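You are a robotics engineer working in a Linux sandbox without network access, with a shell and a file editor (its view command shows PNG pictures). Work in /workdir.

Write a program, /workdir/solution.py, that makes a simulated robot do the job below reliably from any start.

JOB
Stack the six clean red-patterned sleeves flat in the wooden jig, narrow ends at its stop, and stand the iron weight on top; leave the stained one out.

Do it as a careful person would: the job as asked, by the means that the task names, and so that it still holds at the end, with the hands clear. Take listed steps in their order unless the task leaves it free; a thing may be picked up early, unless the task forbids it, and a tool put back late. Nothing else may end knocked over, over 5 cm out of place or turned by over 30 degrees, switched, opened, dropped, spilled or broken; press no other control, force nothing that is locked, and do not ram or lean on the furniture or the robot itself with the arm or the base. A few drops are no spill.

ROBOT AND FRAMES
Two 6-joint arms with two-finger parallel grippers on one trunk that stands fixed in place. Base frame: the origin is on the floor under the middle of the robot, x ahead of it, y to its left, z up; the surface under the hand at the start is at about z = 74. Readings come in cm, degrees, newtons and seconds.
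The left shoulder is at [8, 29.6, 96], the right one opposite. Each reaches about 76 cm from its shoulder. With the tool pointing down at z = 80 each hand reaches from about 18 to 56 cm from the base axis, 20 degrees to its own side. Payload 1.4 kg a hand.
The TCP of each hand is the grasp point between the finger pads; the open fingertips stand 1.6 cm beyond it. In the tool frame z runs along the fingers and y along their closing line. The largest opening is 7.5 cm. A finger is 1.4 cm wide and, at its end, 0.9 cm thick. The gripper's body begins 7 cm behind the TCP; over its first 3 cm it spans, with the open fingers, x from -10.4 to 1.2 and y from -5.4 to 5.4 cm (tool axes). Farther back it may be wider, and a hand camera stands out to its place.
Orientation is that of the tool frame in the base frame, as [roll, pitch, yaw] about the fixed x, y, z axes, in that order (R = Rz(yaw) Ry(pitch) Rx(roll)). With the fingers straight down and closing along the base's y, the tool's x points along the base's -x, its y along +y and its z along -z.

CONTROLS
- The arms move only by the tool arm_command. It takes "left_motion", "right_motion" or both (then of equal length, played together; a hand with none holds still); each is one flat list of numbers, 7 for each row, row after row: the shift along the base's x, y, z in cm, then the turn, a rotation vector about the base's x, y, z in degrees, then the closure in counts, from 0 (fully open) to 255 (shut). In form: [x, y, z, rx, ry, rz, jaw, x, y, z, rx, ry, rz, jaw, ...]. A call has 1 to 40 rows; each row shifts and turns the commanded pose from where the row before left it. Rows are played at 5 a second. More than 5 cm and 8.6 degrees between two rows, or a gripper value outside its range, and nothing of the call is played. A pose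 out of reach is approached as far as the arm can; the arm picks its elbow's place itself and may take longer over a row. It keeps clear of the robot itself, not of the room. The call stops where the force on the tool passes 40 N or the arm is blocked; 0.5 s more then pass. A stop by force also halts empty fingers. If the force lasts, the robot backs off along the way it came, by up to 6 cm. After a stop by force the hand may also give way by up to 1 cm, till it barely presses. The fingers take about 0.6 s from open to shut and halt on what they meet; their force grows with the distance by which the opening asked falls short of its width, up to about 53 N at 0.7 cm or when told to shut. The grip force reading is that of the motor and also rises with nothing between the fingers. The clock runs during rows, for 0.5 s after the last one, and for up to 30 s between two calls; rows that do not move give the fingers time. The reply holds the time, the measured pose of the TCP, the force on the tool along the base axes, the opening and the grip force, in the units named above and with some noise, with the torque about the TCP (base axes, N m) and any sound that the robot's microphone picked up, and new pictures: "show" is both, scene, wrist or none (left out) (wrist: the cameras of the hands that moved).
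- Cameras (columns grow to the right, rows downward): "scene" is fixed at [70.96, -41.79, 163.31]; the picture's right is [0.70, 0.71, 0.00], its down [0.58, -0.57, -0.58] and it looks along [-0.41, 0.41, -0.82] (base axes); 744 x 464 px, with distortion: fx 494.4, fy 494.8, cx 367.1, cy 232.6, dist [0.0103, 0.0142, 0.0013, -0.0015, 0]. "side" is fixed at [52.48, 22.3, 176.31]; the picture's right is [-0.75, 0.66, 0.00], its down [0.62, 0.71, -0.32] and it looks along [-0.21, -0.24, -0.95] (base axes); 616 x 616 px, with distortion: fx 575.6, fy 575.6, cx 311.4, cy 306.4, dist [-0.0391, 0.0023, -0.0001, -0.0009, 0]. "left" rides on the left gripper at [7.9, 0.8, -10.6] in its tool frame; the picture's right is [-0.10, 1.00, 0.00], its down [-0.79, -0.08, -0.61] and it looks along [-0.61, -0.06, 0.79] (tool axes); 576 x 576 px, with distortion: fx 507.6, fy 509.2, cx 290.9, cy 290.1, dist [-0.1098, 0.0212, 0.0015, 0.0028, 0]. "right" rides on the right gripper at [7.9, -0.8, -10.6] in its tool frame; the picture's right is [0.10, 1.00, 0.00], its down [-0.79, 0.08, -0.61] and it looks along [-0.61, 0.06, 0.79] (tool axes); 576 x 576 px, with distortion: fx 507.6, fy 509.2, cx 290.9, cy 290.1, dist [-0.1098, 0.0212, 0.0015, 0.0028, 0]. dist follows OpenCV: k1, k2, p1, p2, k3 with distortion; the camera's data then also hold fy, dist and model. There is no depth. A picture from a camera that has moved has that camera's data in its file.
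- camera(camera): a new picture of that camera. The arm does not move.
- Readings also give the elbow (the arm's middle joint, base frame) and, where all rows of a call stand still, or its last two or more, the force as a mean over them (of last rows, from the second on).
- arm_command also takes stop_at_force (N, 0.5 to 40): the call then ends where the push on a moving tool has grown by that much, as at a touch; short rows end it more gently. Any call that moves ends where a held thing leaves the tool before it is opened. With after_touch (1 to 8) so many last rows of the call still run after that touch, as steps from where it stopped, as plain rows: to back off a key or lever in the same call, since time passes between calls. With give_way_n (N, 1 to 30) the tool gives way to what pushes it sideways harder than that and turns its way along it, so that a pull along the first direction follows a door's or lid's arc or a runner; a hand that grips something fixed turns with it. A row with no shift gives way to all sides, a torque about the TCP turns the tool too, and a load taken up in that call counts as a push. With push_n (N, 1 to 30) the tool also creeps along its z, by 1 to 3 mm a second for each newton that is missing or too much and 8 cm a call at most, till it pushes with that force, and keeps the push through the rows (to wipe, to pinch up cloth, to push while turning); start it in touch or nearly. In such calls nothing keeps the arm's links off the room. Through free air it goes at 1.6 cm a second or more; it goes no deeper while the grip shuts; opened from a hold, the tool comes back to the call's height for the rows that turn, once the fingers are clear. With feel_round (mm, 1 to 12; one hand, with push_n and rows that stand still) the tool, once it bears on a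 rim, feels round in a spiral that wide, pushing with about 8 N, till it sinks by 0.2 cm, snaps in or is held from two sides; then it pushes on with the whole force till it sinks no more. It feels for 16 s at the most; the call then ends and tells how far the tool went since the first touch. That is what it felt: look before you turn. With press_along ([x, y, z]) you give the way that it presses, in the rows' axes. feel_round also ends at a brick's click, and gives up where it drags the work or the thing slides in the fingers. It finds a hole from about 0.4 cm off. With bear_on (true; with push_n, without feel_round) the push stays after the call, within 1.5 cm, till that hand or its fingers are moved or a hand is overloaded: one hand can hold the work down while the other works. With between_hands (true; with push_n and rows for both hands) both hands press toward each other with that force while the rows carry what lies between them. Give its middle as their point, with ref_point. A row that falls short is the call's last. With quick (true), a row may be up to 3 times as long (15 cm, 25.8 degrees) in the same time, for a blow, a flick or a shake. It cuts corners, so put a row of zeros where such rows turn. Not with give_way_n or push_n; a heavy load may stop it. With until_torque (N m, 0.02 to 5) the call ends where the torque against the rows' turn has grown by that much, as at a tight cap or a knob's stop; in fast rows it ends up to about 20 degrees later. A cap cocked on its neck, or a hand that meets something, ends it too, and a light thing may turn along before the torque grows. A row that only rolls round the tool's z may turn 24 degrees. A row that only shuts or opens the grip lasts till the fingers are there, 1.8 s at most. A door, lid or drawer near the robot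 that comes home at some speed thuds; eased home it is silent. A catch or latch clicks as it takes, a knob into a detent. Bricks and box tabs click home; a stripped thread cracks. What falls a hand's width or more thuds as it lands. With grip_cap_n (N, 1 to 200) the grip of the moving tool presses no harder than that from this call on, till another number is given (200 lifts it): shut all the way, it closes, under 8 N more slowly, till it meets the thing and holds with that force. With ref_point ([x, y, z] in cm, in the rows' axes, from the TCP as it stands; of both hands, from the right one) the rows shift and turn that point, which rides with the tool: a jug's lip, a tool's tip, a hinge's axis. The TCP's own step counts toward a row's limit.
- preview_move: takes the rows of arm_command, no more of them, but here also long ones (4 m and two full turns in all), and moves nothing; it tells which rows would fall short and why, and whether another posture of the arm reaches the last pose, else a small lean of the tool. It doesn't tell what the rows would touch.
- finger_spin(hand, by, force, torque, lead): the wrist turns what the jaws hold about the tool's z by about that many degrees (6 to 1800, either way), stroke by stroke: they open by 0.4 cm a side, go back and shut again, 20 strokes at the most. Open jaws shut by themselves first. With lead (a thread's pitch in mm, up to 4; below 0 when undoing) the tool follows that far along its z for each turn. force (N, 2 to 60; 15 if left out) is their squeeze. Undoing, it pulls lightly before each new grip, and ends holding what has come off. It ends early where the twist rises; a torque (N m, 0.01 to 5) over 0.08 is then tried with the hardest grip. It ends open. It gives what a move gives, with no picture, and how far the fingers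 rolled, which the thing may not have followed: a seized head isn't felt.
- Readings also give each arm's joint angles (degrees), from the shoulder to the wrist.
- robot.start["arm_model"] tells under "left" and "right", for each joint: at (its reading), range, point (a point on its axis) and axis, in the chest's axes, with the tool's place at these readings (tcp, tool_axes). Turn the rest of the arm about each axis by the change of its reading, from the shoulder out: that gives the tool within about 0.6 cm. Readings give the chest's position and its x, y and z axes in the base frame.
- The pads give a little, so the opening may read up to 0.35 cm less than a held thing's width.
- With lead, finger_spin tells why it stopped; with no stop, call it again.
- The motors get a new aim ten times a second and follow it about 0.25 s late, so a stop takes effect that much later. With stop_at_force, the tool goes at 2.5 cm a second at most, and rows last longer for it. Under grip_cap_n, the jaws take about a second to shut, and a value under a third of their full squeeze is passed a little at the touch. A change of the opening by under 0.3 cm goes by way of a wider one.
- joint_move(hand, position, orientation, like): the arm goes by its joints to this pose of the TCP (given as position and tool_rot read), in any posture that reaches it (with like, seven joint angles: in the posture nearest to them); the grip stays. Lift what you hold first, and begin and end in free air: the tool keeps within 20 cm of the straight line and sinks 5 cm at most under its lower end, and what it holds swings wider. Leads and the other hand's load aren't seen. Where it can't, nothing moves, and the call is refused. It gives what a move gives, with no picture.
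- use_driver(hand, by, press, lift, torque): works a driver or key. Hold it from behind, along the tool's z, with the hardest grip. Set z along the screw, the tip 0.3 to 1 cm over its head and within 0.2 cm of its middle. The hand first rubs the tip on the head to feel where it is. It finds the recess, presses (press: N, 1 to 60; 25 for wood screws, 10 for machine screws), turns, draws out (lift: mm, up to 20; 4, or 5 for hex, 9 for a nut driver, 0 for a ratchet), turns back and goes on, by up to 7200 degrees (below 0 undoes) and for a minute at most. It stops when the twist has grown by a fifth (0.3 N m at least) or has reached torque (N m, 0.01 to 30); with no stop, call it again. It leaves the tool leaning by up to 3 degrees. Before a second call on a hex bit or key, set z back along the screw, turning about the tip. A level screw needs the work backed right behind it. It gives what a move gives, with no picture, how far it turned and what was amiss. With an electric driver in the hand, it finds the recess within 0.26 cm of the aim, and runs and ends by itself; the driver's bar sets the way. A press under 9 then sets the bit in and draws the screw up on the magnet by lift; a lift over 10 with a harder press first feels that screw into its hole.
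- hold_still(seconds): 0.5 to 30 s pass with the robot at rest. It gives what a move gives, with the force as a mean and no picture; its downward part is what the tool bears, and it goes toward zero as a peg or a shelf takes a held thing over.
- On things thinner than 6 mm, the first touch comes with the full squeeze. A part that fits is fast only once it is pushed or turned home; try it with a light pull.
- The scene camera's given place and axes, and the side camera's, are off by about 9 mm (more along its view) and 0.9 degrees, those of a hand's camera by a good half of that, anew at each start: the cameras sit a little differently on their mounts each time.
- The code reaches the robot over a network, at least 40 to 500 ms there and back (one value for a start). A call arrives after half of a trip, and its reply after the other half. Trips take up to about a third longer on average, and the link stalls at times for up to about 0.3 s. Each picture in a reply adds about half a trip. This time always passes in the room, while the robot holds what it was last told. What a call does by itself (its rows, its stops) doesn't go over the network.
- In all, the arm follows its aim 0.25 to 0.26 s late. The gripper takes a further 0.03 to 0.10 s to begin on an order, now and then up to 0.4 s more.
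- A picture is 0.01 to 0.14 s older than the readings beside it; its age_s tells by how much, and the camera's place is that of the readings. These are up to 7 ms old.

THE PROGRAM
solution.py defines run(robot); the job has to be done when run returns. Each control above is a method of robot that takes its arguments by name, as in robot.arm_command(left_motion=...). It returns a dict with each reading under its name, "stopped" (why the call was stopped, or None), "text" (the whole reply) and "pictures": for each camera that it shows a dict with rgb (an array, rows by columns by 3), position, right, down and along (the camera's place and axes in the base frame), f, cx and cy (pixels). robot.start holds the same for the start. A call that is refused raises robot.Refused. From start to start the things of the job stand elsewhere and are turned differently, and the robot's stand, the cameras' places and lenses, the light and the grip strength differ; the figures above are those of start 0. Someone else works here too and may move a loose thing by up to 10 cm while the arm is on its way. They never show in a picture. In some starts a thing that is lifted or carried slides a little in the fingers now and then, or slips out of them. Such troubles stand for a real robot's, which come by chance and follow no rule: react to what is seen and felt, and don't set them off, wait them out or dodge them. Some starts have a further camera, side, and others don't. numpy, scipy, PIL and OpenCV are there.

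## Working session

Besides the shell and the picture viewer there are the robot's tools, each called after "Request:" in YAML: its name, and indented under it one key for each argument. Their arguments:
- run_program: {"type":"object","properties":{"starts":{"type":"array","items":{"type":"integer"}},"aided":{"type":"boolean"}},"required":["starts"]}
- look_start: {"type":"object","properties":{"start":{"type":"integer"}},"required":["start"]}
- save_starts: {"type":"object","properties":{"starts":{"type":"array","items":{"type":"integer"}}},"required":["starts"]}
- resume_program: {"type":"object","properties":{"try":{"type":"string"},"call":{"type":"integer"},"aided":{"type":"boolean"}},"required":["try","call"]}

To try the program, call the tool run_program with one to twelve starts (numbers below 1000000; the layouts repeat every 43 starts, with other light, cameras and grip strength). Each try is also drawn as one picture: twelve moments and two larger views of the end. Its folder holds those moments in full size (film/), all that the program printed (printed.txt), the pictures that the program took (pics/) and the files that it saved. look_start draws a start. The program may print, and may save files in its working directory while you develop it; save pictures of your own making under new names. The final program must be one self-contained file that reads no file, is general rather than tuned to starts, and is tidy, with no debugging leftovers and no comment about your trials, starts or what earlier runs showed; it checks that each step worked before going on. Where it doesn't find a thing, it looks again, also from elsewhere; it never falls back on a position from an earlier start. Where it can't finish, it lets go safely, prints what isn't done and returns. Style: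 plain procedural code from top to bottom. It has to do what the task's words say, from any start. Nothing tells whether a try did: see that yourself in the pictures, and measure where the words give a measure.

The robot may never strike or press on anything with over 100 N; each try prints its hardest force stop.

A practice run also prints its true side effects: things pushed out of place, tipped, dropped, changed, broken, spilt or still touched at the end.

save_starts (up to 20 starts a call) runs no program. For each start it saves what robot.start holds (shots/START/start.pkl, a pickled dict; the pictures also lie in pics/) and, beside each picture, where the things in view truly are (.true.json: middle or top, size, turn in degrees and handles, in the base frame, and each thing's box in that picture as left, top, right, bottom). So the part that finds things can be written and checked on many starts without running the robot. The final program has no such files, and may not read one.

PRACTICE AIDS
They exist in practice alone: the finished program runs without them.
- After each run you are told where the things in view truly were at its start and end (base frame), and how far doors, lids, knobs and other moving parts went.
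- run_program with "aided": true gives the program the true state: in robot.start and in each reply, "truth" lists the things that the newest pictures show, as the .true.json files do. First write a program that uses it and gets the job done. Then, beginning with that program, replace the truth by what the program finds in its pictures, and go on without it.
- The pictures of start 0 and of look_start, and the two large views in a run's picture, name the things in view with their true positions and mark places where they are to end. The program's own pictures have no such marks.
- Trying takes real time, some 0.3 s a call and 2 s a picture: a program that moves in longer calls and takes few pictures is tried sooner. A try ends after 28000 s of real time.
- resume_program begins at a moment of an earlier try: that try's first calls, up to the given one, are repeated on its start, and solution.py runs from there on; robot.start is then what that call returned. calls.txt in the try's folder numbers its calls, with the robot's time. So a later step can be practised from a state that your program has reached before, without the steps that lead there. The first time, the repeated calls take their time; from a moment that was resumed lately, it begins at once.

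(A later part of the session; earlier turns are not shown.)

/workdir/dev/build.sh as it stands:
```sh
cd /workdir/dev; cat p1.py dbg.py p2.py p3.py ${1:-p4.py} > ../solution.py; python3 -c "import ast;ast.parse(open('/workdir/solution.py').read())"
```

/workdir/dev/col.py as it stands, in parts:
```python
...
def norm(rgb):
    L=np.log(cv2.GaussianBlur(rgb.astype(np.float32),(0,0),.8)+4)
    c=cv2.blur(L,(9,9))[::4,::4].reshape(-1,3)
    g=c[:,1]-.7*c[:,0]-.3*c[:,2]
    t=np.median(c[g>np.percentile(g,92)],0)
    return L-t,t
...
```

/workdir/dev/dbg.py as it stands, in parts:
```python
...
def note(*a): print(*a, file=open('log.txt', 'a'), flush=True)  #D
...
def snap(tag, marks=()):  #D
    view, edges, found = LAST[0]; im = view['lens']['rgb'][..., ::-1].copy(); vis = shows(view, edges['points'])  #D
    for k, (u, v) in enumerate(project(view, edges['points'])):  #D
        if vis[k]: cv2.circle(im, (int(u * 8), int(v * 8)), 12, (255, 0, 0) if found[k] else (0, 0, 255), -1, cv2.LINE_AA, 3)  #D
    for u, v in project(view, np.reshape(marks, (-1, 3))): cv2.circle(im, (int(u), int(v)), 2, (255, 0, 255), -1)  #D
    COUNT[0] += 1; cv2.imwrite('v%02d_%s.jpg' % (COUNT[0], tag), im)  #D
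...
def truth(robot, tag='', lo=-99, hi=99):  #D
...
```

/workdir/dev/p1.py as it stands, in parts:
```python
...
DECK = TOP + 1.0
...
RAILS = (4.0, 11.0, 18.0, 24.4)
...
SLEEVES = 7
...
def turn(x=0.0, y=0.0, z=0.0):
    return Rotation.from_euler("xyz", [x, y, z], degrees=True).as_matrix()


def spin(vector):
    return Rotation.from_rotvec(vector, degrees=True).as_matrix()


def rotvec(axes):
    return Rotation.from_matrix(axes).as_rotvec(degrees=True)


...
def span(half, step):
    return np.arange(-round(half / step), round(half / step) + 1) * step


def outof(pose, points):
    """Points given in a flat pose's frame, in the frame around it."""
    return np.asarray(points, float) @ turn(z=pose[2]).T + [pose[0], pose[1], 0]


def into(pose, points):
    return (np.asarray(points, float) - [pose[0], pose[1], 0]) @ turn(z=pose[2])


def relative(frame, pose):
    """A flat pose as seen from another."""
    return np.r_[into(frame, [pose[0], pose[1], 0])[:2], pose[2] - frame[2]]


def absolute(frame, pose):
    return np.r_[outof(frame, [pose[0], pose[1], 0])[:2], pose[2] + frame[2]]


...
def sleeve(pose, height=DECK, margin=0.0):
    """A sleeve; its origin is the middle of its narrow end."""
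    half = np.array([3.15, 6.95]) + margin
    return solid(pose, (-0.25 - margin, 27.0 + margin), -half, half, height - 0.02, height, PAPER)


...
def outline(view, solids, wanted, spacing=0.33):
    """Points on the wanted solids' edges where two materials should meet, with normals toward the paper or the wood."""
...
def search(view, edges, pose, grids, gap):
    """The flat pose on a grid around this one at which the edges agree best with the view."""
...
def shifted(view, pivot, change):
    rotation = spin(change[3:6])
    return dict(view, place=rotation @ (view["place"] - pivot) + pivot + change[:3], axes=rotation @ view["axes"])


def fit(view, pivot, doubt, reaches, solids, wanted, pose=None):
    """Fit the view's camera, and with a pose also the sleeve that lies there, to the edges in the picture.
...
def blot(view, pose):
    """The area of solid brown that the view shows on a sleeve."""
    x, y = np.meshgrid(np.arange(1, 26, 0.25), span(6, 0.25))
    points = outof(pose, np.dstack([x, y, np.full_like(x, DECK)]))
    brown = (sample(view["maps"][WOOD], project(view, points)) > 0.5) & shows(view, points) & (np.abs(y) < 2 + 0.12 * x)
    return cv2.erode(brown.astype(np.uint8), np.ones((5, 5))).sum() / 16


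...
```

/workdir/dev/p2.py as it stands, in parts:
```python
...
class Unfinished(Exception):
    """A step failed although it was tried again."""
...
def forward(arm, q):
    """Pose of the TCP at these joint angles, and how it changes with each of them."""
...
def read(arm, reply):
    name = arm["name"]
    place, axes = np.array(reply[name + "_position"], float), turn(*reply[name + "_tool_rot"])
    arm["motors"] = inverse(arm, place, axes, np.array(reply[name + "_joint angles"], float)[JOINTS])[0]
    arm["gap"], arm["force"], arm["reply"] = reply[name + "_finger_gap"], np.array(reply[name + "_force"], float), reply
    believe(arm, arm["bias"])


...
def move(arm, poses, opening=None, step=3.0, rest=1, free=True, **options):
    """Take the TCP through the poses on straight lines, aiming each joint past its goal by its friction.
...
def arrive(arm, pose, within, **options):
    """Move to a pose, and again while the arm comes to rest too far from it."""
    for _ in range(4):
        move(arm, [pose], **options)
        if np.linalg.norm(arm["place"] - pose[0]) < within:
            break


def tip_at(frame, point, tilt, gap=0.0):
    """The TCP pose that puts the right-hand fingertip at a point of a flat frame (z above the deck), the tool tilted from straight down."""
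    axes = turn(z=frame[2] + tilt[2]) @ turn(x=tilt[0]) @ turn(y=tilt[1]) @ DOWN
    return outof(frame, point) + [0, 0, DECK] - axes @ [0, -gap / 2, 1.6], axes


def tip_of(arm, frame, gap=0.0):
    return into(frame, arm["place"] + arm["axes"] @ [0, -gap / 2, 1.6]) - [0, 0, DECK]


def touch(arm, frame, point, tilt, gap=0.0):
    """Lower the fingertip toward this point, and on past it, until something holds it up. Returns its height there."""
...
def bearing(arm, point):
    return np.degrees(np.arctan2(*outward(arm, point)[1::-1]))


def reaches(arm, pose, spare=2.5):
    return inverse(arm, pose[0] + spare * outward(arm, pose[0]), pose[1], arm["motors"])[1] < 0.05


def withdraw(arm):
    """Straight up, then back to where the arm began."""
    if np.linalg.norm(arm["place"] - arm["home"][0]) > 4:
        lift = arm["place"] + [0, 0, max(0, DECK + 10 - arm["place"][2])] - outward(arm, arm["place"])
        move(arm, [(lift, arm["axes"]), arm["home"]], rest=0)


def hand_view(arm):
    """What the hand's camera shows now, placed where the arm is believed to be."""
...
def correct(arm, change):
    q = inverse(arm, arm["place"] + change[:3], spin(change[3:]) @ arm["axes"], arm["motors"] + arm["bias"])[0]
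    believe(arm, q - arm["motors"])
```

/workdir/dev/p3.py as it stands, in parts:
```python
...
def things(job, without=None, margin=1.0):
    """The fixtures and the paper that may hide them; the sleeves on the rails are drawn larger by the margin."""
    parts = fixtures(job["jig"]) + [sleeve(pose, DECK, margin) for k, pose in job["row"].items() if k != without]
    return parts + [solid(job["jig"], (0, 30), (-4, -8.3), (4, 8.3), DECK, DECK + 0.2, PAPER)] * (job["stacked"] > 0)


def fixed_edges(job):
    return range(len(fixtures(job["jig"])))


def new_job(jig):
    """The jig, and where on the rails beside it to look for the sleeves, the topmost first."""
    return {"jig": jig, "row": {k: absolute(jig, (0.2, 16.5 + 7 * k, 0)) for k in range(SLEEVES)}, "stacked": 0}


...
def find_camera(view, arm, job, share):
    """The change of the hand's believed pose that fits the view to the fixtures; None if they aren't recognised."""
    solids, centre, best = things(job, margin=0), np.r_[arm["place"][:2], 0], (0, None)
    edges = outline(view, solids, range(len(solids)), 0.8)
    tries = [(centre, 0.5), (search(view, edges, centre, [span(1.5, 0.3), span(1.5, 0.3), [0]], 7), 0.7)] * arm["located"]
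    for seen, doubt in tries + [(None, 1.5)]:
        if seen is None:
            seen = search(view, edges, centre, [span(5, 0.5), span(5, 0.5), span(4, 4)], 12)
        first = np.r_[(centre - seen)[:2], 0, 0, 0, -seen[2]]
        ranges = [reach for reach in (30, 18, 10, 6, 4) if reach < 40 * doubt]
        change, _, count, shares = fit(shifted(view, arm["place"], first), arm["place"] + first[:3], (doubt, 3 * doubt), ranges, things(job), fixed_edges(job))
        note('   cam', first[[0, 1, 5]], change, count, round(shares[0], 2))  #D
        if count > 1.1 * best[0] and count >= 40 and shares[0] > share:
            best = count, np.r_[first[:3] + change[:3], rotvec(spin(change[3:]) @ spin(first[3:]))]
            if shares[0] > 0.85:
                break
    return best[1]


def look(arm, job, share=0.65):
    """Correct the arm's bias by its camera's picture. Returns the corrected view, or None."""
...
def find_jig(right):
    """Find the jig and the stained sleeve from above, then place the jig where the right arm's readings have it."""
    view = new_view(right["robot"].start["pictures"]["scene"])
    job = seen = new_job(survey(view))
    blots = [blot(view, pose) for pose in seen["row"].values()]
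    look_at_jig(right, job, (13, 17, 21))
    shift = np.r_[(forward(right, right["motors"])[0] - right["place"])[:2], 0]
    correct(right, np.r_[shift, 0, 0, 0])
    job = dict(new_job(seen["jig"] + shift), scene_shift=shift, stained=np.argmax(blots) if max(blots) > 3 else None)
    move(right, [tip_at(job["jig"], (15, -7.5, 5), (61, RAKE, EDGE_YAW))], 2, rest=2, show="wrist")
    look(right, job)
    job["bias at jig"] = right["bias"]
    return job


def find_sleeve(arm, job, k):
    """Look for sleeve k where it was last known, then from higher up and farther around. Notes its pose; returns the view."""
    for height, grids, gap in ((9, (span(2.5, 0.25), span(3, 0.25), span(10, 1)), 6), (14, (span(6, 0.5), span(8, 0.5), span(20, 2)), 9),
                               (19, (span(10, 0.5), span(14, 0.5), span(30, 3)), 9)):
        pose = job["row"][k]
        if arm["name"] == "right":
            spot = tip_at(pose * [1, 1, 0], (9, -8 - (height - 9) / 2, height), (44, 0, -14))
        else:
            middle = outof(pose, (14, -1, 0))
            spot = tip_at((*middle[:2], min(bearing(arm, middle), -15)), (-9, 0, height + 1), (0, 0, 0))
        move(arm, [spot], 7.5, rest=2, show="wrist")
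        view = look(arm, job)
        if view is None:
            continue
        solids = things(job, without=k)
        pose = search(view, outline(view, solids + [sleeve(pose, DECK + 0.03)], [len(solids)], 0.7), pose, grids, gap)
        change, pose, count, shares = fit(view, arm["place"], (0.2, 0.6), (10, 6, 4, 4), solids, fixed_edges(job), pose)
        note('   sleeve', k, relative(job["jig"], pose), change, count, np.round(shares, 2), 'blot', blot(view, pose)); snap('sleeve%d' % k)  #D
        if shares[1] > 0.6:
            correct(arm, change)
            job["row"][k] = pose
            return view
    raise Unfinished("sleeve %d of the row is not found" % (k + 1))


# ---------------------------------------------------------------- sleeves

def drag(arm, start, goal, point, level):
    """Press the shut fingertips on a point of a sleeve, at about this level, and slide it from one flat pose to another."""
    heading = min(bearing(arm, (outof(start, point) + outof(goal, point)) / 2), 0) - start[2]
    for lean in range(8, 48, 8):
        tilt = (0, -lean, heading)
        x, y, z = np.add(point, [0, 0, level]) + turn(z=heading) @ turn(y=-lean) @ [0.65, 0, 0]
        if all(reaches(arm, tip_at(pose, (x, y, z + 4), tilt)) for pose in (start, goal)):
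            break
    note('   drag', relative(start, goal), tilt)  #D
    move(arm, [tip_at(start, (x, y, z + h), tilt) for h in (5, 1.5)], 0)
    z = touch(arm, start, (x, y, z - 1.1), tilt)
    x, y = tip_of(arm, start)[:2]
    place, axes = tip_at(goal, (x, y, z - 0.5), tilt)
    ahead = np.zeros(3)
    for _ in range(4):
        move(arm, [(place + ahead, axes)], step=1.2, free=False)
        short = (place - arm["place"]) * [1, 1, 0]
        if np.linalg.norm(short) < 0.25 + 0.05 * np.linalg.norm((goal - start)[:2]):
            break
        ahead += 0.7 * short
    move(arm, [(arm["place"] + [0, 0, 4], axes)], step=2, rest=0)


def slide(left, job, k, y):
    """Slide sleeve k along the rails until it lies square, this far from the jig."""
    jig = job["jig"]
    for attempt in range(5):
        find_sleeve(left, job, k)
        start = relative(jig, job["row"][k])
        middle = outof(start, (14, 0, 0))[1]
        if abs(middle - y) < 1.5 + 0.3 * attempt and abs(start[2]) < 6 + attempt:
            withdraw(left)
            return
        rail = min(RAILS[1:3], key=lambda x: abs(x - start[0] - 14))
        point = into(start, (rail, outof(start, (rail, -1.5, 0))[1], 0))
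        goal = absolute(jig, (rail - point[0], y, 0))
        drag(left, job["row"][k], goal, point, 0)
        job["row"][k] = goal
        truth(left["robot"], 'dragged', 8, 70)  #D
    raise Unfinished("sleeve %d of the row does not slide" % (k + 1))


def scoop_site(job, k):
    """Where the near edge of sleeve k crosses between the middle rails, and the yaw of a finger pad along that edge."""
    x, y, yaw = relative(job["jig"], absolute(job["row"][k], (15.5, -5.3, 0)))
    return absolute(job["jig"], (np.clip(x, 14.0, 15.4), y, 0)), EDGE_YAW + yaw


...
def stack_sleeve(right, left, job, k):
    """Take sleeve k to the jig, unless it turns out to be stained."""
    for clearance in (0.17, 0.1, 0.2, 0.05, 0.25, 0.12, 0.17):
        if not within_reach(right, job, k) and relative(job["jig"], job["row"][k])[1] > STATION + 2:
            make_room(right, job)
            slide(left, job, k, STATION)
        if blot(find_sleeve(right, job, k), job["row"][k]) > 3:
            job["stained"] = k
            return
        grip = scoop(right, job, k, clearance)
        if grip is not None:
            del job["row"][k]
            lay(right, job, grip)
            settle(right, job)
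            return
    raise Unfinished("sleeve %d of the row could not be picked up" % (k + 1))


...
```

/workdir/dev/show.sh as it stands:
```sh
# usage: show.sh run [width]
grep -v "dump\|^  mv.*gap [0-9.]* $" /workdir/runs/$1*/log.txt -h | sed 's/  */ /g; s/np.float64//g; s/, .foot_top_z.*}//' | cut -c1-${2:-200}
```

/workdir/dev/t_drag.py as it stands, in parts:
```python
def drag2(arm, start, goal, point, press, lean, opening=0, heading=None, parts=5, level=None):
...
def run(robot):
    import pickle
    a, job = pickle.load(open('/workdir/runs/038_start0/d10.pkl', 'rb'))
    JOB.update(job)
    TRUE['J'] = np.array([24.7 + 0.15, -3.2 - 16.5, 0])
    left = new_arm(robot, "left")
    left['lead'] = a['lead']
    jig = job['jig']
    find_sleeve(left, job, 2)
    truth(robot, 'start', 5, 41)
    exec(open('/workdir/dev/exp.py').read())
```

Request:
resume_program:
  try: "038_start0"
  call: 52
  aided: true

```text
start 0: the program ran to its end; ended at 150 s after 44 calls; force stops 0; side effects: none; picture: runs/039_start0/film.png
truly, at the start (base frame, cm): red-patterned sleeve middle [38.4, 39.2, 75.0]; red-patterned sleeve middle [38.7, 31.9, 75.0]; red-patterned sleeve middle [39.0, 25.1, 75.0]; red-patterned sleeve middle [38.4, 17.9, 75.0]; red-patterned sleeve middle [39.0, 4.0, 75.0]; red-patterned sleeve middle [38.4, -3.1, 75.0]; round iron weight middle [55.5, -6.5, 76.3], turned -180.0 degrees; red locking key middle [28.5, -37.0, 75.0], turned -83.0 degrees; red locking key middle [36.5, -37.0, 75.0], turned -98.0 degrees; steel printing frame middle [31.0, -54.5, 74.9], turned -90.0 degrees; spit picture block middle [47.8, -41.5, 75.2], turned -2.0 degrees; stained red-patterned sleeve middle [38.7, 11.2, 75.0]; letter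 r block middle [47.8, -48.0, 75.2], turned -96.0 degrees; letter a block middle [47.8, -35.0, 75.2], turned -87.0 degrees; letter o block middle [55.5, -40.5, 75.2], turned -85.0 degrees; letter a block middle [55.5, -46.1, 75.2], turned 88.0 degrees
truly, at the end (base frame, cm): red-patterned sleeve middle [38.4, 39.2, 75.0]; red-patterned sleeve middle [38.7, 31.9, 75.0]; red-patterned sleeve middle [39.0, 25.1, 75.0]; red-patterned sleeve middle [38.4, 17.9, 75.0]; red-patterned sleeve middle [38.5, -19.7, 75.3]; red-patterned sleeve middle [38.7, -19.7, 75.2]; round iron weight middle [55.5, -6.5, 76.3], turned -180.0 degrees; stained red-patterned sleeve middle [39.1, -1.8, 75.0]; red locking key middle [28.5, -37.0, 75.0], turned -83.0 degrees; red locking key middle [36.5, -37.0, 75.0], turned -98.0 degrees; letter a block middle [47.8, -35.0, 75.2], turned -87.0 degrees; spit picture block middle [47.8, -41.5, 75.2], turned -2.0 degrees; steel printing frame middle [31.0, -54.5, 74.9], turned -90.0 degrees; letter r block middle [47.8, -48.0, 75.2], turned -96.0 degrees; letter m block middle [55.5, -35.0, 75.2], turned -94.0 degrees; letter o block middle [55.5, -40.5, 75.2], turned -85.0 degrees
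```

```bash
cd /workdir; grep -v -E "dump|cam " runs/039_start0/log.txt | sed 's/  */ /g; s/np.float64//g' | cut -c1-170
```

```text
 mv l t 95.2 err [ 0.04 -0.15 -0.24] [ 0.04 -0.5 -0.47] F [ 1.1 -1.2 -2.2] gap 7.48 
 sleeve 2 [ 0.14 31.44 -3.27] [ 0.06 0.18 -0.1 -0.38 0.09 -0.14] 273 [0.97 1. ] blot 9.3125
 TRUE start s[ 0.3 31.5 -3.2] z0.1 [-0.1 37.7 -0.4] z0.1
 drag [ 0.78 -15.42 3.27] [10.97 -1.5 0. ] 0.5 (0, -8, (-40.079035885212924)) 0
 mv l t 99.0 err [-0.63 0.44 -0.67] [ 1.1 1.17 -0.66] F [0.1 0.7 2.9] gap 0.0 
 mv l t 100.5 err [-0.48 0.34 1.52] [ 0.94 1.04 -0.46] F [-1. 1.3 14.9] gap 0.0 
 touch [-0.53 0.33 0.5 ] -1.0095374843759575
 mv l t 102.1 err [0.56 0.07 0.62] [ 0.37 -0.84 -0.58] F [-4.4 5. 5.2] gap 0.0 
 TRUE tip [11.6 26.4 0.6] s[ 0.9 28.6 -2.7] z0.1 [-0.1 37.7 -0.4] z0.1
 mv l t 104.1 err [ 0.71 -0.31 0.71] [-0.69 -1.1 -0.79] F [-4.5 6. 3.8] gap 0.0 
 TRUE tip [11.7 23. 0.7] s[ 0.9 25.1 -2.1] z0.1 [-0.1 37.7 -0.4] z0.1
 mv l t 106.1 err [ 0.79 -0.1 0.75] [-0.59 -1.47 -0.56] F [-5. 6.4 3.3] gap 0.0 
 TRUE tip [11.8 20.2 0.8] s[ 1. 22.5 -3.3] z0.1 [-0.1 37.7 -0.4] z0.1
 mv l t 108.1 err [ 0.78 -0.3 0.87] [-1.05 -1.31 -0.65] F [-5.6 7.3 2.9] gap 0.0 
 TRUE tip [11.8 17.1 0.9] s[ 0.9 19.3 -2.4] z0.1 [-0.1 37.7 -0.4] z0.1
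 mv l t 110.1 err [ 0.73 -0.26 0.96] [-0.83 -1.61 -0.52] F [-6.2 7.9 3.2] gap 0.0 
 TRUE tip [11.7 14.1 1. ] s[ 0.7 15. 6. ] z0.6 [-0.1 37.7 -0.4] z0.1
 mv l t 111.9 err [ 0.41 -0.4 -0.07] [-0.81 -0.61 0.08] F [-0.8 0.2 -3.2] gap 0.0 
 mv l t 113.9 err [-0.42 0.11 -0.31] [ 0.47 0.41 -0.42] F [ 4.5 -5.6 -0.3] gap 7.5 
 sleeve 2 [ 0.42 14.93 5.85] [ 0.01 -0.11 -0.03 0.21 0.02 0.05] 290 [0.95 1.01] blot 11.3125
 drag [ 1.02 9.01 -5.85] [10.49 -1.45 0. ] 0.5 (0, -8, (-52.49668861442484)) 0
 mv l t 117.3 err [ 0.16 -0. 0.3 ] [ 0.02 0.2 -0.33] F [0.2 0.4 2.5] gap 0.01 
 mv l t 118.9 err [ 0.18 -0.08 1.24] [ 0.19 -0.14 -0.07] F [ 1. -0.4 8.5] gap 0.01 
 touch [ 0.17 -0.09 0.23] -1.0095374843759575
 mv l t 120.3 err [ 0.15 -0.93 0.51] [-1.9 -0.61 -0.28] F [ 4.6 -7.4 2.1] gap 0.01 
 TRUE tip [11.8 14.6 0.2] s[ 0.6 15.6 4.7] z0.1 [-0.1 37.7 -0.4] z0.1
 mv l t 122.4 err [ 0.35 -1.11 0.51] [-1.8 -1.14 -0.36] F [ 4.4 -6.5 2.9] gap 0.01 
 TRUE tip [12. 16. 0.2] s[ 0.8 17.6 1.3] z0.1 [-0.1 37.7 -0.4] z0.1
 mv l t 124.4 err [ 0.42 -0.89 0.43] [-1.62 -1.32 0.13] F [ 4.9 -7.4 1.3] gap 0.01 
 TRUE tip [12.1 17.8 0.2] s[ 1.1 20. -2.2] z0.2 [-0.1 37.7 -0.4] z0.1
 mv l t 126.5 err [ 0.34 -1.04 0.41] [-2.09 -1.28 -0.17] F [ 3.7 -5.2 1. ] gap 0.01 
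 TRUE tip [12. 19.3 0.1] s[ 1.1 21.1 -0.6] z0.1 [-0.1 37.7 -0.4] z0.1
 mv l t 128.5 err [ 0.28 -0.72 0.38] [-1. -0.82 -0.07] F [ 4.7 -5.7 1. ] gap 0.01 
 TRUE tip [11.9 21.2 0.1] s[ 0.9 23.1 -1.3] z0.1 [-0.1 37.7 -0.4] z0.1
 mv l t 130.3 err [ 0.35 -0.41 -0.15] [-0.71 -0.89 -0.17] F [-0.2 -0.1 -2.3] gap 0.01 
 mv l t 132.3 err [-0.23 0.12 -0.49] [ 0.41 0.27 -0.3 ] F [ 4.4 -4.3 0.1] gap 7.44 
 sleeve 2 [ 0.81 23.08 -1.44] [ 0.05 0.12 -0.04 -0.28 0.18 -0.07] 267 [1.01 1. ] blot 10.625
 drag [ 0.14 -7.08 1.44] [10.24 -1.52 0. ] 0.5 (0, -8, (-45.80911657936147)) 0
 mv l t 135.5 err [ 0.15 -0.41 0.07] [-0.77 -0.42 -0.24] F [-0.3 0. 2.2] gap 0.0 
 mv l t 137.1 err [ 0.3 -0.18 1.34] [-0.55 -0.37 0.08] F [-2.1 -0.3 8.5] gap 0.0 
 touch [ 0.31 -0.19 0.33] -1.0095374843759575
 mv l t 138.6 err [ 0.43 -0.02 0.57] [-0.58 -0.65 0.13] F [-5.7 7.8 1.8] gap 0.0 
 TRUE tip [12.2 19.2 0.4] s[ 1.4 21.6 1.5] z0.1 [-0.1 37.7 -0.4] z0.1
 mv l t 140.5 err [ 0.38 -0.12 0.6 ] [-0.26 -0.71 -0.01] F [-5. 6.6 1.5] gap 0.0 
 TRUE tip [12.1 17.8 0.4] s[ 1.3 19.7 4.4] z0.1 [-0.1 37.7 -0.4] z0.1
 mv l t 142.3 err [ 0.33 -0.18 0.66] [-0.56 -0.53 0.17] F [-5.8 8. 1.1] gap 0.0 
 TRUE tip [12.1 16.4 0.5] s[ 1.3 17.9 8.5] z0.1 [-0.1 37.7 -0.4] z0.1
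 mv l t 144.1 err [ 0.44 -0.1 0.68] [-0.57 -0.66 0.31] F [-6.1 7.8 2.6] gap 0.0 
 TRUE tip [12.2 15.1 0.5] s[ 1.3 16. 12.7] z0.1 [-0.1 37.7 -0.4] z0.1
 mv l t 146.0 err [ 0.33 -0.17 0.74] [-0.65 -0.57 0.21] F [-7.1 9.2 2.5] gap 0.0 
 TRUE tip [12.1 13.6 0.6] s[ 1.2 13.8 17.3] z0.1 [-0.1 37.7 -0.4] z0.1
 mv l t 148.0 err [ 0.32 -0.24 0.05] [-0.5 -0.34 0.09] F [-0.6 -0.1 -1.8] gap 0.0 
 mv l t 150.0 err [-0.11 0.1 -0.01] [0.08 0.1 0.16] F [ 5.8 -5.3 0.4] gap 7.51 
 sleeve 2 [ 1.12 13.57 17.17] [ 0.02 0.2 0.02 -0.39 0.08 -0.06] 337 [0.94 1. ] blot 10.5
```

```bash
cd /workdir; cat > dev/exp.py <<'E'
def level_at(y):
    tilt = (0, -8, -40)
    move(left, [tip_at(jig, (11.4, y, h), tilt) for h in (4, 1.5)], 0)
    z = touch(left, jig, (11.4, y, -1.0), tilt)
    move(left, [tip_at(jig, (11.4, y, 2), tilt)], 0)
    return z
for y, press in ((16, 0.5), (24, 0.7), (16, 0.3), (24, 0.5), (16, 0.9)):
    start = relative(jig, job["row"][2])
    point = into(start, (14.2, outof(start, (14.2, -1.5, 0))[1], 0))
    goal = absolute(jig, (14.2 - point[0], y, 0))
    lv = level_at(outof(start, point)[1])
    drag2(left, job["row"][2], goal, point, press, 8, level=lv, parts=3)
    job["row"][2] = goal
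    find_sleeve(left, job, 2)
E
sh dev/build.sh t_drag.py
```

```text
(no output)
```

Request:
resume_program:
  try: "038_start0"
  call: 52
  aided: true

```text
start 0: the program crashed; ended at 97 s after 2 calls; force stops 0; side effects: none; picture: runs/040_start0/film.png
truly, at the start (base frame, cm): red-patterned sleeve middle [38.4, 39.2, 75.0]; red-patterned sleeve middle [38.7, 31.9, 75.0]; red-patterned sleeve middle [39.0, 25.1, 75.0]; red-patterned sleeve middle [38.4, 17.9, 75.0]; red-patterned sleeve middle [39.0, 4.0, 75.0]; red-patterned sleeve middle [38.4, -3.1, 75.0]; round iron weight middle [55.5, -6.5, 76.3], turned -180.0 degrees; red locking key middle [28.5, -37.0, 75.0], turned -83.0 degrees; red locking key middle [36.5, -37.0, 75.0], turned -98.0 degrees; steel printing frame middle [31.0, -54.5, 74.9], turned -90.0 degrees; spit picture block middle [47.8, -41.5, 75.2], turned -2.0 degrees; stained red-patterned sleeve middle [38.7, 11.2, 75.0]; letter r block middle [47.8, -48.0, 75.2], turned -96.0 degrees; letter a block middle [47.8, -35.0, 75.2], turned -87.0 degrees; letter o block middle [55.5, -40.5, 75.2], turned -85.0 degrees; letter a block middle [55.5, -46.1, 75.2], turned 88.0 degrees
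truly, at the end (base frame, cm): red-patterned sleeve middle [38.4, 39.2, 75.0]; red-patterned sleeve middle [38.7, 31.9, 75.0]; red-patterned sleeve middle [39.0, 25.1, 75.0]; red-patterned sleeve middle [38.4, 17.9, 75.0]; red-patterned sleeve middle [38.5, -19.7, 75.3]; red-patterned sleeve middle [38.7, -19.7, 75.2]; round iron weight middle [55.5, -6.5, 76.3], turned -180.0 degrees; stained red-patterned sleeve middle [38.8, 11.0, 75.0]; red locking key middle [28.5, -37.0, 75.0], turned -83.0 degrees; red locking key middle [36.5, -37.0, 75.0], turned -98.0 degrees; letter a block middle [47.8, -35.0, 75.2], turned -87.0 degrees; spit picture block middle [47.8, -41.5, 75.2], turned -2.0 degrees; steel printing frame middle [31.0, -54.5, 74.9], turned -90.0 degrees; letter r block middle [47.8, -48.0, 75.2], turned -96.0 degrees; letter m block middle [55.5, -35.0, 75.2], turned -94.0 degrees; letter o block middle [55.5, -40.5, 75.2], turned -85.0 degrees
Traceback (most recent call last):
  File "solution.py", line 856, in run
    exec(open('/workdir/dev/exp.py').read())
    ~~~~^^^^^^^^^^^^^^^^^^^^^^^^^^^^^^^^^^^^
  File "<string>", line 11, in <module>
  File "<string>", line 3, in level_at
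NameError: name 'left' is not defined
```

```bash
cd /workdir; grep -v -E "dump|cam " runs/040_start0/log.txt | sed 's/  */ /g; s/np.float64//g' | cut -c1-170
```

```text
 mv l t 95.1 err [ 0.06 -0.17 -0.22] [-0.09 -0.53 -0.47] F [ 0.9 -1.1 -2.3] gap 7.48 
 sleeve 2 [ 0.13 31.47 -3.27] [ 0.05 0.17 -0.09 -0.36 0.1 -0.12] 275 [0.97 1. ] blot 8.375
 TRUE start s[ 0.3 31.5 -3.2] z0.1 [-0.1 37.7 -0.4] z0.1
```

```bash
cd /workdir; sed -i "s|exec(open('/workdir/dev/exp.py').read())|exec(open('/workdir/dev/exp.py').read(), dict(globals(), **locals()))|" dev/t_drag.py; sh dev/build.sh t_drag.py
```

```text
(no output)
```

Request:
resume_program:
  try: "038_start0"
  call: 52
  aided: true

```text
start 0: the program ran to its end; ended at 193 s after 67 calls; force stops 0; side effects: none; picture: runs/041_start0/film.png
truly, at the start (base frame, cm): red-patterned sleeve middle [38.4, 39.2, 75.0]; red-patterned sleeve middle [38.7, 31.9, 75.0]; red-patterned sleeve middle [39.0, 25.1, 75.0]; red-patterned sleeve middle [38.4, 17.9, 75.0]; red-patterned sleeve middle [39.0, 4.0, 75.0]; red-patterned sleeve middle [38.4, -3.1, 75.0]; round iron weight middle [55.5, -6.5, 76.3], turned -180.0 degrees; red locking key middle [28.5, -37.0, 75.0], turned -83.0 degrees; red locking key middle [36.5, -37.0, 75.0], turned -98.0 degrees; steel printing frame middle [31.0, -54.5, 74.9], turned -90.0 degrees; spit picture block middle [47.8, -41.5, 75.2], turned -2.0 degrees; stained red-patterned sleeve middle [38.7, 11.2, 75.0]; letter r block middle [47.8, -48.0, 75.2], turned -96.0 degrees; letter a block middle [47.8, -35.0, 75.2], turned -87.0 degrees; letter o block middle [55.5, -40.5, 75.2], turned -85.0 degrees; letter a block middle [55.5, -46.1, 75.2],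 turned 88.0 degrees
truly, at the end (base frame, cm): red-patterned sleeve middle [38.4, 39.2, 75.0]; red-patterned sleeve middle [38.7, 31.9, 75.0]; red-patterned sleeve middle [39.0, 25.1, 75.0]; red-patterned sleeve middle [38.3, 16.4, 75.0]; red-patterned sleeve middle [38.5, -19.7, 75.3]; red-patterned sleeve middle [38.7, -19.7, 75.2]; round iron weight middle [55.5, -6.5, 76.3], turned -180.0 degrees; stained red-patterned sleeve middle [37.7, -2.9, 75.0]; red locking key middle [28.5, -37.0, 75.0], turned -83.0 degrees; red locking key middle [36.5, -37.0, 75.0], turned -98.0 degrees; letter a block middle [47.8, -35.0, 75.2], turned -87.0 degrees; spit picture block middle [47.8, -41.5, 75.2], turned -2.0 degrees; steel printing frame middle [31.0, -54.5, 74.9], turned -90.0 degrees; letter r block middle [47.8, -48.0, 75.2], turned -96.0 degrees; letter m block middle [55.5, -35.0, 75.2], turned -94.0 degrees; letter o block middle [55.5, -40.5, 75.2], turned -85.0 degrees
```

```bash
cd /workdir; grep -v -E "dump|cam " runs/041_start0/log.txt | sed 's/  */ /g; s/np.float64//g' | cut -c1-170
```

```text
 mv l t 95.1 err [ 0.06 -0.17 -0.22] [-0.09 -0.53 -0.47] F [ 0.9 -1.1 -2.3] gap 7.48 
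 sleeve 2 [ 0.13 31.47 -3.27] [ 0.05 0.17 -0.09 -0.36 0.1 -0.12] 275 [0.97 1. ] blot 8.375
 TRUE start s[ 0.3 31.5 -3.2] z0.1 [-0.1 37.7 -0.4] z0.1
 mv l t 98.7 err [-0.76 0.5 -0.65] [ 1.27 1.45 -0.57] F [0.7 0.1 1.7] gap 0.0 
 mv l t 100.2 err [-0.54 0.37 1.5 ] [ 0.93 1.08 -0.38] F [-0.7 -0.1 13.7] gap 0.0 
 touch [-0.57 0.39 0.49] -1.0
 mv l t 101.7 err [ 0.37 -0.25 -0.1 ] [-0.38 -0.56 -0.28] F [-1.2 0.3 -3. ] gap 0.0 
 drag [ 0.77 -15.45 3.27] [14.18 -1.5 0. ] 0.5 (0, -8, (-37.195937645662575)) 0
 mv l t 103.5 err [-0.44 0.05 -0.31] [ 0.35 0.57 -0.45] F [-1.2 -0.4 2. ] gap 0.0 
 mv l t 104.9 err [-0.15 0.11 0.02] [ 0.09 0.13 -0.24] F [ 0.2 -0.4 2.3] gap 0.0 
 mv l t 106.9 err [0.2 0.08 0.22] [-0.06 -0.35 -0.16] F [-6.2 5.4 2.4] gap 0.0 
 TRUE tip [14.8 24.1 0.2] s[ 0.7 25.4 5.4] z0.4 [-0.2 36.1 1.3] z0.1
 mv l t 109.3 err [0.21 0. 0.37] [-0.17 -0.4 -0.41] F [-6.5 6.2 2.5] gap 0.0 
 TRUE tip [14.8 19.1 0.4] s[ 0.7 18.7 14.1] z0.6 [-0.3 36. 0.2] z0.1
 mv l t 111.8 err [ 0.35 -0.06 0.53] [-0.3 -0.25 -0.39] F [-7.6 8.1 1.1] gap 0.0 
 TRUE tip [14.9 14.1 0.5] s[ 0.6 13.2 18.2] z0.5 [-0.3 36. 0.2] z0.1
 mv l t 113.6 err [ 0.09 0.03 -0.02] [-0.27 -0.17 0.19] F [-0.9 1. -2.4] gap 0.0 
 mv l t 115.6 err [-0.36 0.43 -0.21] [0.64 0.61 0.1 ] F [ 5.5 -5.2 -0.3] gap 7.5 
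 sleeve 2 [-0.1 13.93 16.05] [ 0.03 0.08 0. -0.18 0.13 -0.07] 303 [0.95 1.01] blot 10.75
 mv l t 119.4 err [ 0.33 -0.15 0.25] [-0.22 -0.53 -0.32] F [ 1. -0.3 2.1] gap 0.02 
 mv l t 121.0 err [ 0.29 -0.2 1.16] [-0.25 -0.24 -0.05] F [0.3 0.9 8. ] gap 0.02 
 touch [ 0.29 -0.21 0.16] -1.0
 mv l t 122.4 err [ 0.1 -0.05 -0.11] [-0.01 0.08 0.24] F [-0.4 1.1 -2.3] gap 0.02 
 drag [ 2.66 9.71 -16.05] [14.43 -1.57 0. ] 0.7 (0, -8, (-58.89425590559209)) 0
 mv l t 124.2 err [ 0.03 -0.07 0.26] [-0.23 0.18 0.01] F [ 0.2 -0.7 1.5] gap 0.02 
 mv l t 125.9 err [ 0.09 -0.17 0.19] [-0.37 -0.25 -0.06] F [-0.1 0.3 2. ] gap 0.02 
 mv l t 127.2 err [-0.09 -0.12 -0.13] [-0.24 -0.14 0.34] F [ 6.6 -6.9 -0.1] gap 0.02 
 TRUE tip [14.8 17.6 -0.7] s[ 0.7 15.4 17.7] z1.8 [-0.3 36. 0.2] z0.1
 mv l t 129.0 err [-0.03 -0.15 -0.18] [-0.1 -0.09 0.34] F [ 6. -6.6 -0.2] gap 0.02 
 TRUE tip [14.7 19.6 -0.7] s[ 0.5 18. 14.8] z1.4 [-0.3 36. 0.2] z0.1
 mv l t 130.8 err [-0.06 -0.12 -0.2 ] [ 0.19 -0.2 0.37] F [ 6. -6.1 -0.2] gap 0.02 
 TRUE tip [14.5 21.6 -0.7] s[ 0.6 19.4 17.4] z1.9 [-0.3 36. 0.2] z0.1
 mv l t 132.6 err [ 0.11 -0.2 -0.08] [-0.24 -0.38 -0.28] F [-0.3 0.5 -3.1] gap 0.02 
 mv l t 134.8 err [-0.4 0.17 -0.24] [ 0.17 0.38 -0.49] F [ 3.9 -4.2 -0.5] gap 7.45 
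 sleeve 2 [-0.23 19.72 16.25] [ 0.02 0.1 -0.05 -0.26 0.06 -0.05] 304 [0.97 1.01] blot 10.5
 mv l t 137.9 err [ 0.25 -0.18 0.12] [-0.2 -0.46 0.21] F [0.3 0.9 2. ] gap 0.0 
 mv l t 139.6 err [ 0.26 -0.24 1.33] [-0.46 -0.5 -0.01] F [ 1.6 -1.1 10.3] gap 0.0 
 touch [ 0.27 -0.26 0.33] -1.0
 mv l t 140.9 err [ 0.01 -0. -0.1 ] [ 0.07 0.1 -0.02] F [-1.2 1.4 -3.6] gap 0.0 
 drag [ -1.17 -3.53 -16.25] [14.56 -1.61 0. ] 0.3 (0, -8, (-60.13038378043954)) 0
 mv l t 142.7 err [0.19 0.06 0.04] [-0.15 -0.36 -0.07] F [-0.1 -1.4 2.5] gap 0.0 
 mv l t 144.2 err [ 0.22 -0.32 0.22] [-0.44 -0.64 -0.27] F [-0.2 0.1 2.9] gap 0.0 
 mv l t 145.8 err [0. 0.03 0.24] [-0.05 0.15 0.19] F [-7.4 6.8 1.7] gap 0.0 
 TRUE tip [15. 18.8 0.3] s[ 0.1 17.4 18.6] z0.1 [-0.3 36. 0.4] z0.1
 mv l t 147.8 err [-0.03 -0.04 0.31] [0.21 0.03 0.22] F [-7. 8.6 1.2] gap 0.0 
 TRUE tip [14.8 16.1 0.3] s[ 0.1 16.7 18.9] z0.1 [-0.3 36. 0.4] z0.1
 mv l t 149.8 err [-0.08 0.02 0.33] [ 0.25 -0.15 0.23] F [-7.9 8.7 1.2] gap 0.0 
 TRUE tip [14.6 13.5 0.4] s[ 0.2 16. 20.1] z0.1 [-0.3 36. 0.3] z0.1
 mv l t 151.6 err [ 0.11 -0.04 -0.08] [-0.08 -0.06 -0.1 ] F [-0.1 1.3 -2.2] gap 0.0 
 mv l t 153.8 err [-0.34 0.08 0.03] [ 0.32 0.43 -0.34] F [ 4.3 -6.6 -0.3] gap 7.5 
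 sleeve 2 [ 0.08 15.77 20.06] [-0. 0.11 0.03 -0.17 -0.05 0.1 ] 320 [0.95 1.02] blot 9.125
 mv l t 157.5 err [ 0.14 -0.02 0.05] [-0.34 -0.27 -0.06] F [-0.3 -1.2 1.6] gap 0.0 
 mv l t 159.1 err [ 0.12 -0.34 1.15] [-0.63 -0.42 -0.07] F [-2.2 2.3 8.4] gap 0.0 
 touch [ 0.13 -0.35 0.16] -1.0
 mv l t 160.5 err [ 0.1 0.02 -0.14] [-0.09 0.04 0.14] F [-0.7 -0.5 -3.1] gap 0.0 
 drag [ 2.51 7.84 -20.06] [14.45 -1.59 0. ] 0.5 (0, -8, (-61.546027123756346)) 0
 mv l t 162.2 err [ 0.09 -0.1 0.13] [-0.14 -0.07 -0. ] F [-1. 0.1 3.1] gap 0.0 
 mv l t 163.8 err [ 0.08 -0.16 0.21] [-0.2 -0.28 0.01] F [ 0.8 -0.5 3. ] gap 0.0 
 mv l t 165.4 err [-0.01 -0.2 -0.21] [ 0.08 -0.13 0.15] F [ 7.8 -6.1 -1.6] gap 0.0 
 TRUE tip [14.9 19.5 -0.6] s[ 0.4 17.2 18.1] z0.7 [-0.3 36. 0.3] z0.1
 mv l t 167.5 err [ 0.04 -0.18 -0.16] [ 0.24 -0.02 0.39] F [ 6.1 -6.3 -1.7] gap 0.0 
 TRUE tip [14.9 20.5 -0.5] s[ 0.2 19.4 13.2] z0.6 [-0.3 36. 0.3] z0.1
 mv l t 169.5 err [ 0. -0.08 -0.18] [ 0.05 -0.39 0.13] F [ 5.9 -5.1 -1.6] gap 0.0 
 TRUE tip [14.5 21.6 -0.5] s[ 0.1 20.4 13.9] z0.5 [-0.3 36. 0.3] z0.1
 mv l t 171.3 err [ 0.02 -0.09 -0.08] [-0.25 -0.37 -0.28] F [-0.8 0.1 -2.6] gap 0.0 
 mv l t 173.5 err [-0.13 -0.01 0.12] [ 0.07 0.02 -0.15] F [ 4.4 -3.5 0.1] gap 7.51 
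 sleeve 2 [-0.52 20.93 12.35] [ 0.03 0.14 -0.07 -0.36 0.1 -0.06] 300 [0.98 1.02] blot 9.4375
 mv l t 176.5 err [ 0.07 -0.14 -0.01] [ 0.05 -0.09 0.05] F [0.4 0.1 1.9] gap 0.0 
 mv l t 178.1 err [ 0.25 -0.09 1.28] [-0.21 -0.25 0.24] F [-0.6 -0.7 9. ] gap 0.0 
 touch [ 0.26 -0.09 0.29] -1.0
 mv l t 179.5 err [ 0.04 -0.14 -0.06] [-0.14 -0.18 -0.06] F [-0.3 0.4 -3.1] gap 0.0 
 drag [ -1.05 -4.82 -12.35] [14.72 -1.61 0. ] 0.9 (0, -8, (-56.11621586615398)) 0
 mv l t 181.3 err [0.2 0.03 0.01] [0.08 0.02 0.35] F [ 1. -1.5 1.8] gap 0.0 
 mv l t 182.9 err [ 0.04 -0.1 0.22] [-0.28 -0.61 0.08] F [0. 0. 2.5] gap 0.0 
 mv l t 184.5 err [0.1 0.05 0.46] [-0.06 -0.41 0.09] F [-7.3 6.7 1.2] gap 0.0 
 TRUE tip [14.9 19.3 -0.2] s[-0.2 19.6 7.8] z0.5 [-0.3 36. 0.3] z0.1
 mv l t 186.5 err [0.1 0.06 0.55] [-0.32 -0.24 0.25] F [-8. 7.7 1.2] gap 0.0 
 TRUE tip [14.8 16.5 -0.1] s[-0.4 18. 3.9] z0.4 [-0.3 36. 0.3] z0.1
 mv l t 188.5 err [ 0.14 -0.02 0.6 ] [-0.16 -0.28 0.18] F [-7.8 8.9 1.5] gap 0.0 
 TRUE tip [14.7 13.7 -0. ] s[-0.6 16.1 0.9] z0.4 [-0.3 36. 0.3] z0.1
 mv l t 190.3 err [ 0.05 0.03 -0.19] [ 0. -0. 0.] F [-0.7 1.3 -2.2] gap 0.0 
 mv l t 192.5 err [-0.35 0.55 -0.22] [0.79 0.86 0.25] F [ 6.3 -5.2 -0.1] gap 7.5 
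 sleeve 2 [-1.01 16.97 -1.3 ] [ 0.03 -0.04 -0.03 0.02 0.05 0.03] 278 [0.95 1. ] blot 11.625
```

```bash
cd /workdir; python3 - <<'E'
s=open('dev/p3.py').read()
old=s[s.index("def drag(arm"):s.index("def scoop_site")]
new='''def drag(arm, start, goal, point, level):
    """Press the shut fingertips on a point of a sleeve, at about this level, and slide it from one flat pose to another."""
    heading = min(bearing(arm, (outof(start, point) + outof(goal, point)) / 2), 0) - start[2]
    for lean in range(8, 48, 8):
        tilt = (0, -lean, heading)
        x, y, z = np.add(point, [0, 0, level]) + turn(z=heading) @ turn(y=-lean) @ [0.35, 0, 0]
        if all(reaches(arm, tip_at(pose, (x, y, z + 4), tilt)) for pose in (start, goal)):
            break
    note('   drag', relative(start, goal), point, tilt)  #D
    move(arm, [tip_at(start, (x, y, z + 5), tilt)], 0, rest=0)
    arrive(arm, tip_at(start, (x, y, z + 1.5), tilt), 0.45)
    z = touch(arm, start, (x, y, z - 1.1), tilt)
    ahead, length = np.zeros(3), np.linalg.norm(outof(goal, point) - outof(start, point))
    if length < 4:
        x, y = tip_of(arm, start)[:2]
    for share in [0.2, 0.6] * (length >= 4) + [1, 1, 1, 1]:
        place, axes = tip_at(start + share * (goal - start), (x, y, z - 0.5), tilt)
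        move(arm, [(place + ahead, axes)], step=1.2, free=False)
        short = (place - arm["place"]) * [1, 1, 0]
        note('     short', short)  #D
        if share == 1 and np.linalg.norm(short) < 0.25 + 0.07 * length:
            break
        ahead += 0.7 * short
    move(arm, [(arm["place"] + [0, 0, 4], axes)], step=2, rest=0)


def slide(left, job, k, y):
    """Slide sleeve k along the rails in short legs, until it lies square, this far from the jig.

    It may swivel under the fingertips, so they press on the rail from which that would straighten it."""
    jig = job["jig"]
    for leg in range(12):
        find_sleeve(left, job, k)
        start = relative(jig, job["row"][k])
        middle, yaw, slack = outof(start, (14, 0, 0))[1], start[2], max(1, leg / 6)
        if abs(y - middle) < 1.3 * slack and abs(yaw) < 6 * slack:
            withdraw(left)
            return
        way = np.copysign(max(abs(y - middle) / np.ceil(abs(y - middle) / 10 + 0.01), abs(yaw) / 5), y - middle)
        rail = RAILS[2] if np.sign(way) * yaw < -5 else RAILS[1]
        point = into(start, (rail, outof(start, (rail - start[0], np.copysign(1.5, way), 0))[1], 0))
        goal = absolute(jig, (rail - point[0], middle + way, 0))
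        drag(left, job["row"][k], goal, point, 0)
        job["row"][k] = goal
        truth(left["robot"], 'dragged', 8, 70)  #D
    raise Unfinished("sleeve %d of the row does not slide" % (k + 1))


'''
s=s.replace(old,new)
old=s[s.index("def find_sleeve"):s.index("# ---------------------------------------------------------------- sleeves")]
new='''def find_sleeve(arm, job, k):
    """Look for sleeve k where it was last known, then from higher up and farther around. Notes its pose; returns the view."""
    middle = absolute(job["row"][k], (14, 0, 0))
    for height, grids, gap in ((9, (span(2.5, 0.25), span(3, 0.25), span(12, 1)), 6), (14, (span(6, 0.5), span(8, 0.5), span(32, 2)), 9),
                               (19, (span(10, 0.5), span(14, 0.5), span(45, 3)), 9)):
        if arm["name"] == "right":
            spot = tip_at(middle * [1, 1, 0], (-5, -8 - (height - 9) / 2, height), (44, 0, -14))
        else:
            spot = tip_at(np.r_[middle[0], middle[1] - 1, min(bearing(arm, middle), -15)], (-9, 0, height + 1), (0, 0, 0))
        move(arm, [spot], 7.5, rest=2, show="wrist")
        view = look(arm, job) or hand_view(arm)
        solids = things(job, without=k)
        edges = outline(view, solids + [sleeve(job["row"][k], DECK + 0.03)], [len(solids)], 0.7)
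        pose = absolute(search(view, edges, middle, grids, gap), (-14, 0, 0))
        change, pose, count, shares = fit(view, arm["place"], (0.3, 0.9), (10, 6, 4, 4), solids, fixed_edges(job), pose)
        note('   sleeve', k, relative(job["jig"], pose), change, count, np.round(shares, 2), 'blot', blot(view, pose)); snap('sleeve%d' % k)  #D
        if min(shares) > 0.65:
            view = shifted(view, arm["place"], change)
            correct(arm, change)
            job["row"][k] = pose
            return view
    raise Unfinished("sleeve %d of the row is not found" % (k + 1))


'''
s=s.replace(old,new)
old=s[s.index("        if count > 1.1 * best[0] and count >= 40"):s.index("    return best[1]\n\n\ndef look(")]
new='''        change = np.r_[first[:3] + change[:3], rotvec(spin(change[3:]) @ spin(first[3:]))]
        likely = np.linalg.norm(arm["place"] + change[:3] - forward(arm, arm["motors"])[0]) < job["doubt"]
        if likely and count > 1.1 * best[0] and count >= 40 and shares[0] > share:
            best = count, change
            if shares[0] > 0.85:
                break
'''
s=s.replace(old,new)
s=s.replace('''for k in range(SLEEVES)}, "stacked": 0}''','''for k in range(SLEEVES)}, "stacked": 0, "doubt": 8}''')
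s=s.replace('''scene_shift=shift, stained=''','''doubt=3.5, scene_shift=shift, stained=''')
s=s.replace('''job["row"][k]) > 3:''','''job["row"][k]) > 4.5:''')
open('dev/p3.py','w').write(s)
E
cat > dev/exp.py <<'E'
job['doubt'] = 3.5
slide(left, job, 2, 16)
slide(left, job, 2, 24)
slide(left, job, 2, 16)
slide(left, job, 3, 30.5)
E
sed -i "s|    JOB.update(job)|    JOB.update(job); job['doubt'] = 3.5|" dev/t_drag.py
sh dev/build.sh t_drag.py
```

```text
(no output)
```

Request:
resume_program:
  try: "038_start0"
  call: 52
  aided: true

```text
start 0: the program crashed; ended at 107 s after 8 calls; force stops 0; side effects: stained sleeve is still touched; picture: runs/042_start0/film.png
truly, at the start (base frame, cm): red-patterned sleeve middle [38.4, 39.2, 75.0]; red-patterned sleeve middle [38.7, 31.9, 75.0]; red-patterned sleeve middle [39.0, 25.1, 75.0]; red-patterned sleeve middle [38.4, 17.9, 75.0]; red-patterned sleeve middle [39.0, 4.0, 75.0]; red-patterned sleeve middle [38.4, -3.1, 75.0]; round iron weight middle [55.5, -6.5, 76.3], turned -180.0 degrees; red locking key middle [28.5, -37.0, 75.0], turned -83.0 degrees; red locking key middle [36.5, -37.0, 75.0], turned -98.0 degrees; steel printing frame middle [31.0, -54.5, 74.9], turned -90.0 degrees; spit picture block middle [47.8, -41.5, 75.2], turned -2.0 degrees; stained red-patterned sleeve middle [38.7, 11.2, 75.0]; letter r block middle [47.8, -48.0, 75.2], turned -96.0 degrees; letter a block middle [47.8, -35.0, 75.2], turned -87.0 degrees; letter o block middle [55.5, -40.5, 75.2], turned -85.0 degrees; letter a block middle [55.5, -46.1, 75.2], turned 88.0 degrees
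truly, at the end (base frame, cm): red-patterned sleeve middle [38.4, 39.2, 75.0]; red-patterned sleeve middle [38.7, 31.9, 75.0]; red-patterned sleeve middle [39.0, 25.1, 75.0]; red-patterned sleeve middle [38.4, 17.9, 75.0]; red-patterned sleeve middle [38.5, -19.7, 75.3]; red-patterned sleeve middle [38.7, -19.7, 75.2]; round iron weight middle [55.5, -6.5, 76.3], turned -180.0 degrees; stained red-patterned sleeve middle [38.8, 11.0, 75.0]; red locking key middle [28.5, -37.0, 75.0], turned -83.0 degrees; red locking key middle [36.5, -37.0, 75.0], turned -98.0 degrees; letter a block middle [47.8, -35.0, 75.2], turned -87.0 degrees; spit picture block middle [47.8, -41.5, 75.2], turned -2.0 degrees; steel printing frame middle [31.0, -54.5, 74.9], turned -90.0 degrees; letter r block middle [47.8, -48.0, 75.2], turned -96.0 degrees; letter m block middle [55.5, -35.0, 75.2], turned -94.0 degrees; letter o block middle [55.5, -40.5, 75.2], turned -85.0 degrees
Traceback (most recent call last):
  File "solution.py", line 863, in run
    exec(open('/workdir/dev/exp.py').read(), dict(globals(), **locals()))
    ~~~~^^^^^^^^^^^^^^^^^^^^^^^^^^^^^^^^^^^^^^^^^^^^^^^^^^^^^^^^^^^^^^^^^
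  File "<string>", line 2, in <module>
  File "solution.py", line 698, in slide
    drag(left, job["row"][k], goal, point, 0)
    ~~~~^^^^^^^^^^^^^^^^^^^^^^^^^^^^^^^^^^^^^
  File "solution.py", line 671, in drag
    for share in [0.2, 0.6] * (length >= 4) + [1, 1, 1, 1]:
                 ~~~~~~~~~~~^~~~~~~~~~~~~~~
TypeError: can't multiply sequence by non-int of type 'numpy.bool'
```

```bash
cd /workdir; grep -v -E "dump|cam " runs/042_start0/log.txt | sed 's/  */ /g; s/np.float64//g' | cut -c1-170
```

```text
 mv l t 95.2 err [ 0.19 -0.18 -0.16] [-0.2 -0.93 -0.97] F [ 0.6 -0.4 -2.1] gap 7.48 
 sleeve 2 [ 0.14 31.53 -3.32] [ 0.07 0.25 -0.1 -0.47 0.13 -0.17] 277 [0.97 1. ] blot 8.5
 TRUE start s[ 0.3 31.5 -3.2] z0.1 [-0.1 37.7 -0.4] z0.1
 mv l t 98.6 err [-0.25 -0.03 -0.42] [ 0.09 0.58 -0.89] F [-6.3 2.4 -0.1] gap 7.48 
 sleeve 2 [ 0.14 31.62 -3.38] [ 0.06 0.17 -0.11 -0.43 0.09 -0.13] 222 [1.02 1. ] blot 8.5625
 drag [ 0.38 -8.22 3.38] [10.97 -1.49 0. ] (0, -8, (-35.77080190021012))
 mv l t 101.1 err [-0.19 0.04 0.02] [0.17 0.6 0.51] F [-5.3 3.2 0.5] gap 0.0 
 mv l t 102.5 err [-0.73 0.52 -0.56] [1.25 1.4 0.06] F [-0.4 0.6 2.5] gap 0.0 
 mv l t 103.7 err [ 0.41 -0.2 -0.09] [-0.13 -0.31 0.15] F [ 0.1 -0.5 -2.4] gap 0.0 
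 mv l t 104.8 err [-0.17 0.22 -0.15] [0.38 0.3 0.05] F [ 4.8 -3.1 -2.4] gap 0.0 
 mv l t 106.4 err [-0. 0.02 1.48] [ 0.13 -0. -0.05] F [-2.8 2. 13.1] gap 0.0 
 touch [-0. 0.02 0.43] -1.0512894146639773
```

```bash
cd /workdir; sed -i 's/for share in \[0.2, 0.6\] \* (length >= 4) + \[1, 1, 1, 1\]:/for share in (1, 1, 1, 1) if length < 4 else (0.2, 0.6, 1, 1):/' dev/p3.py; sh dev/build.sh t_drag.py
```

```text
(no output)
```

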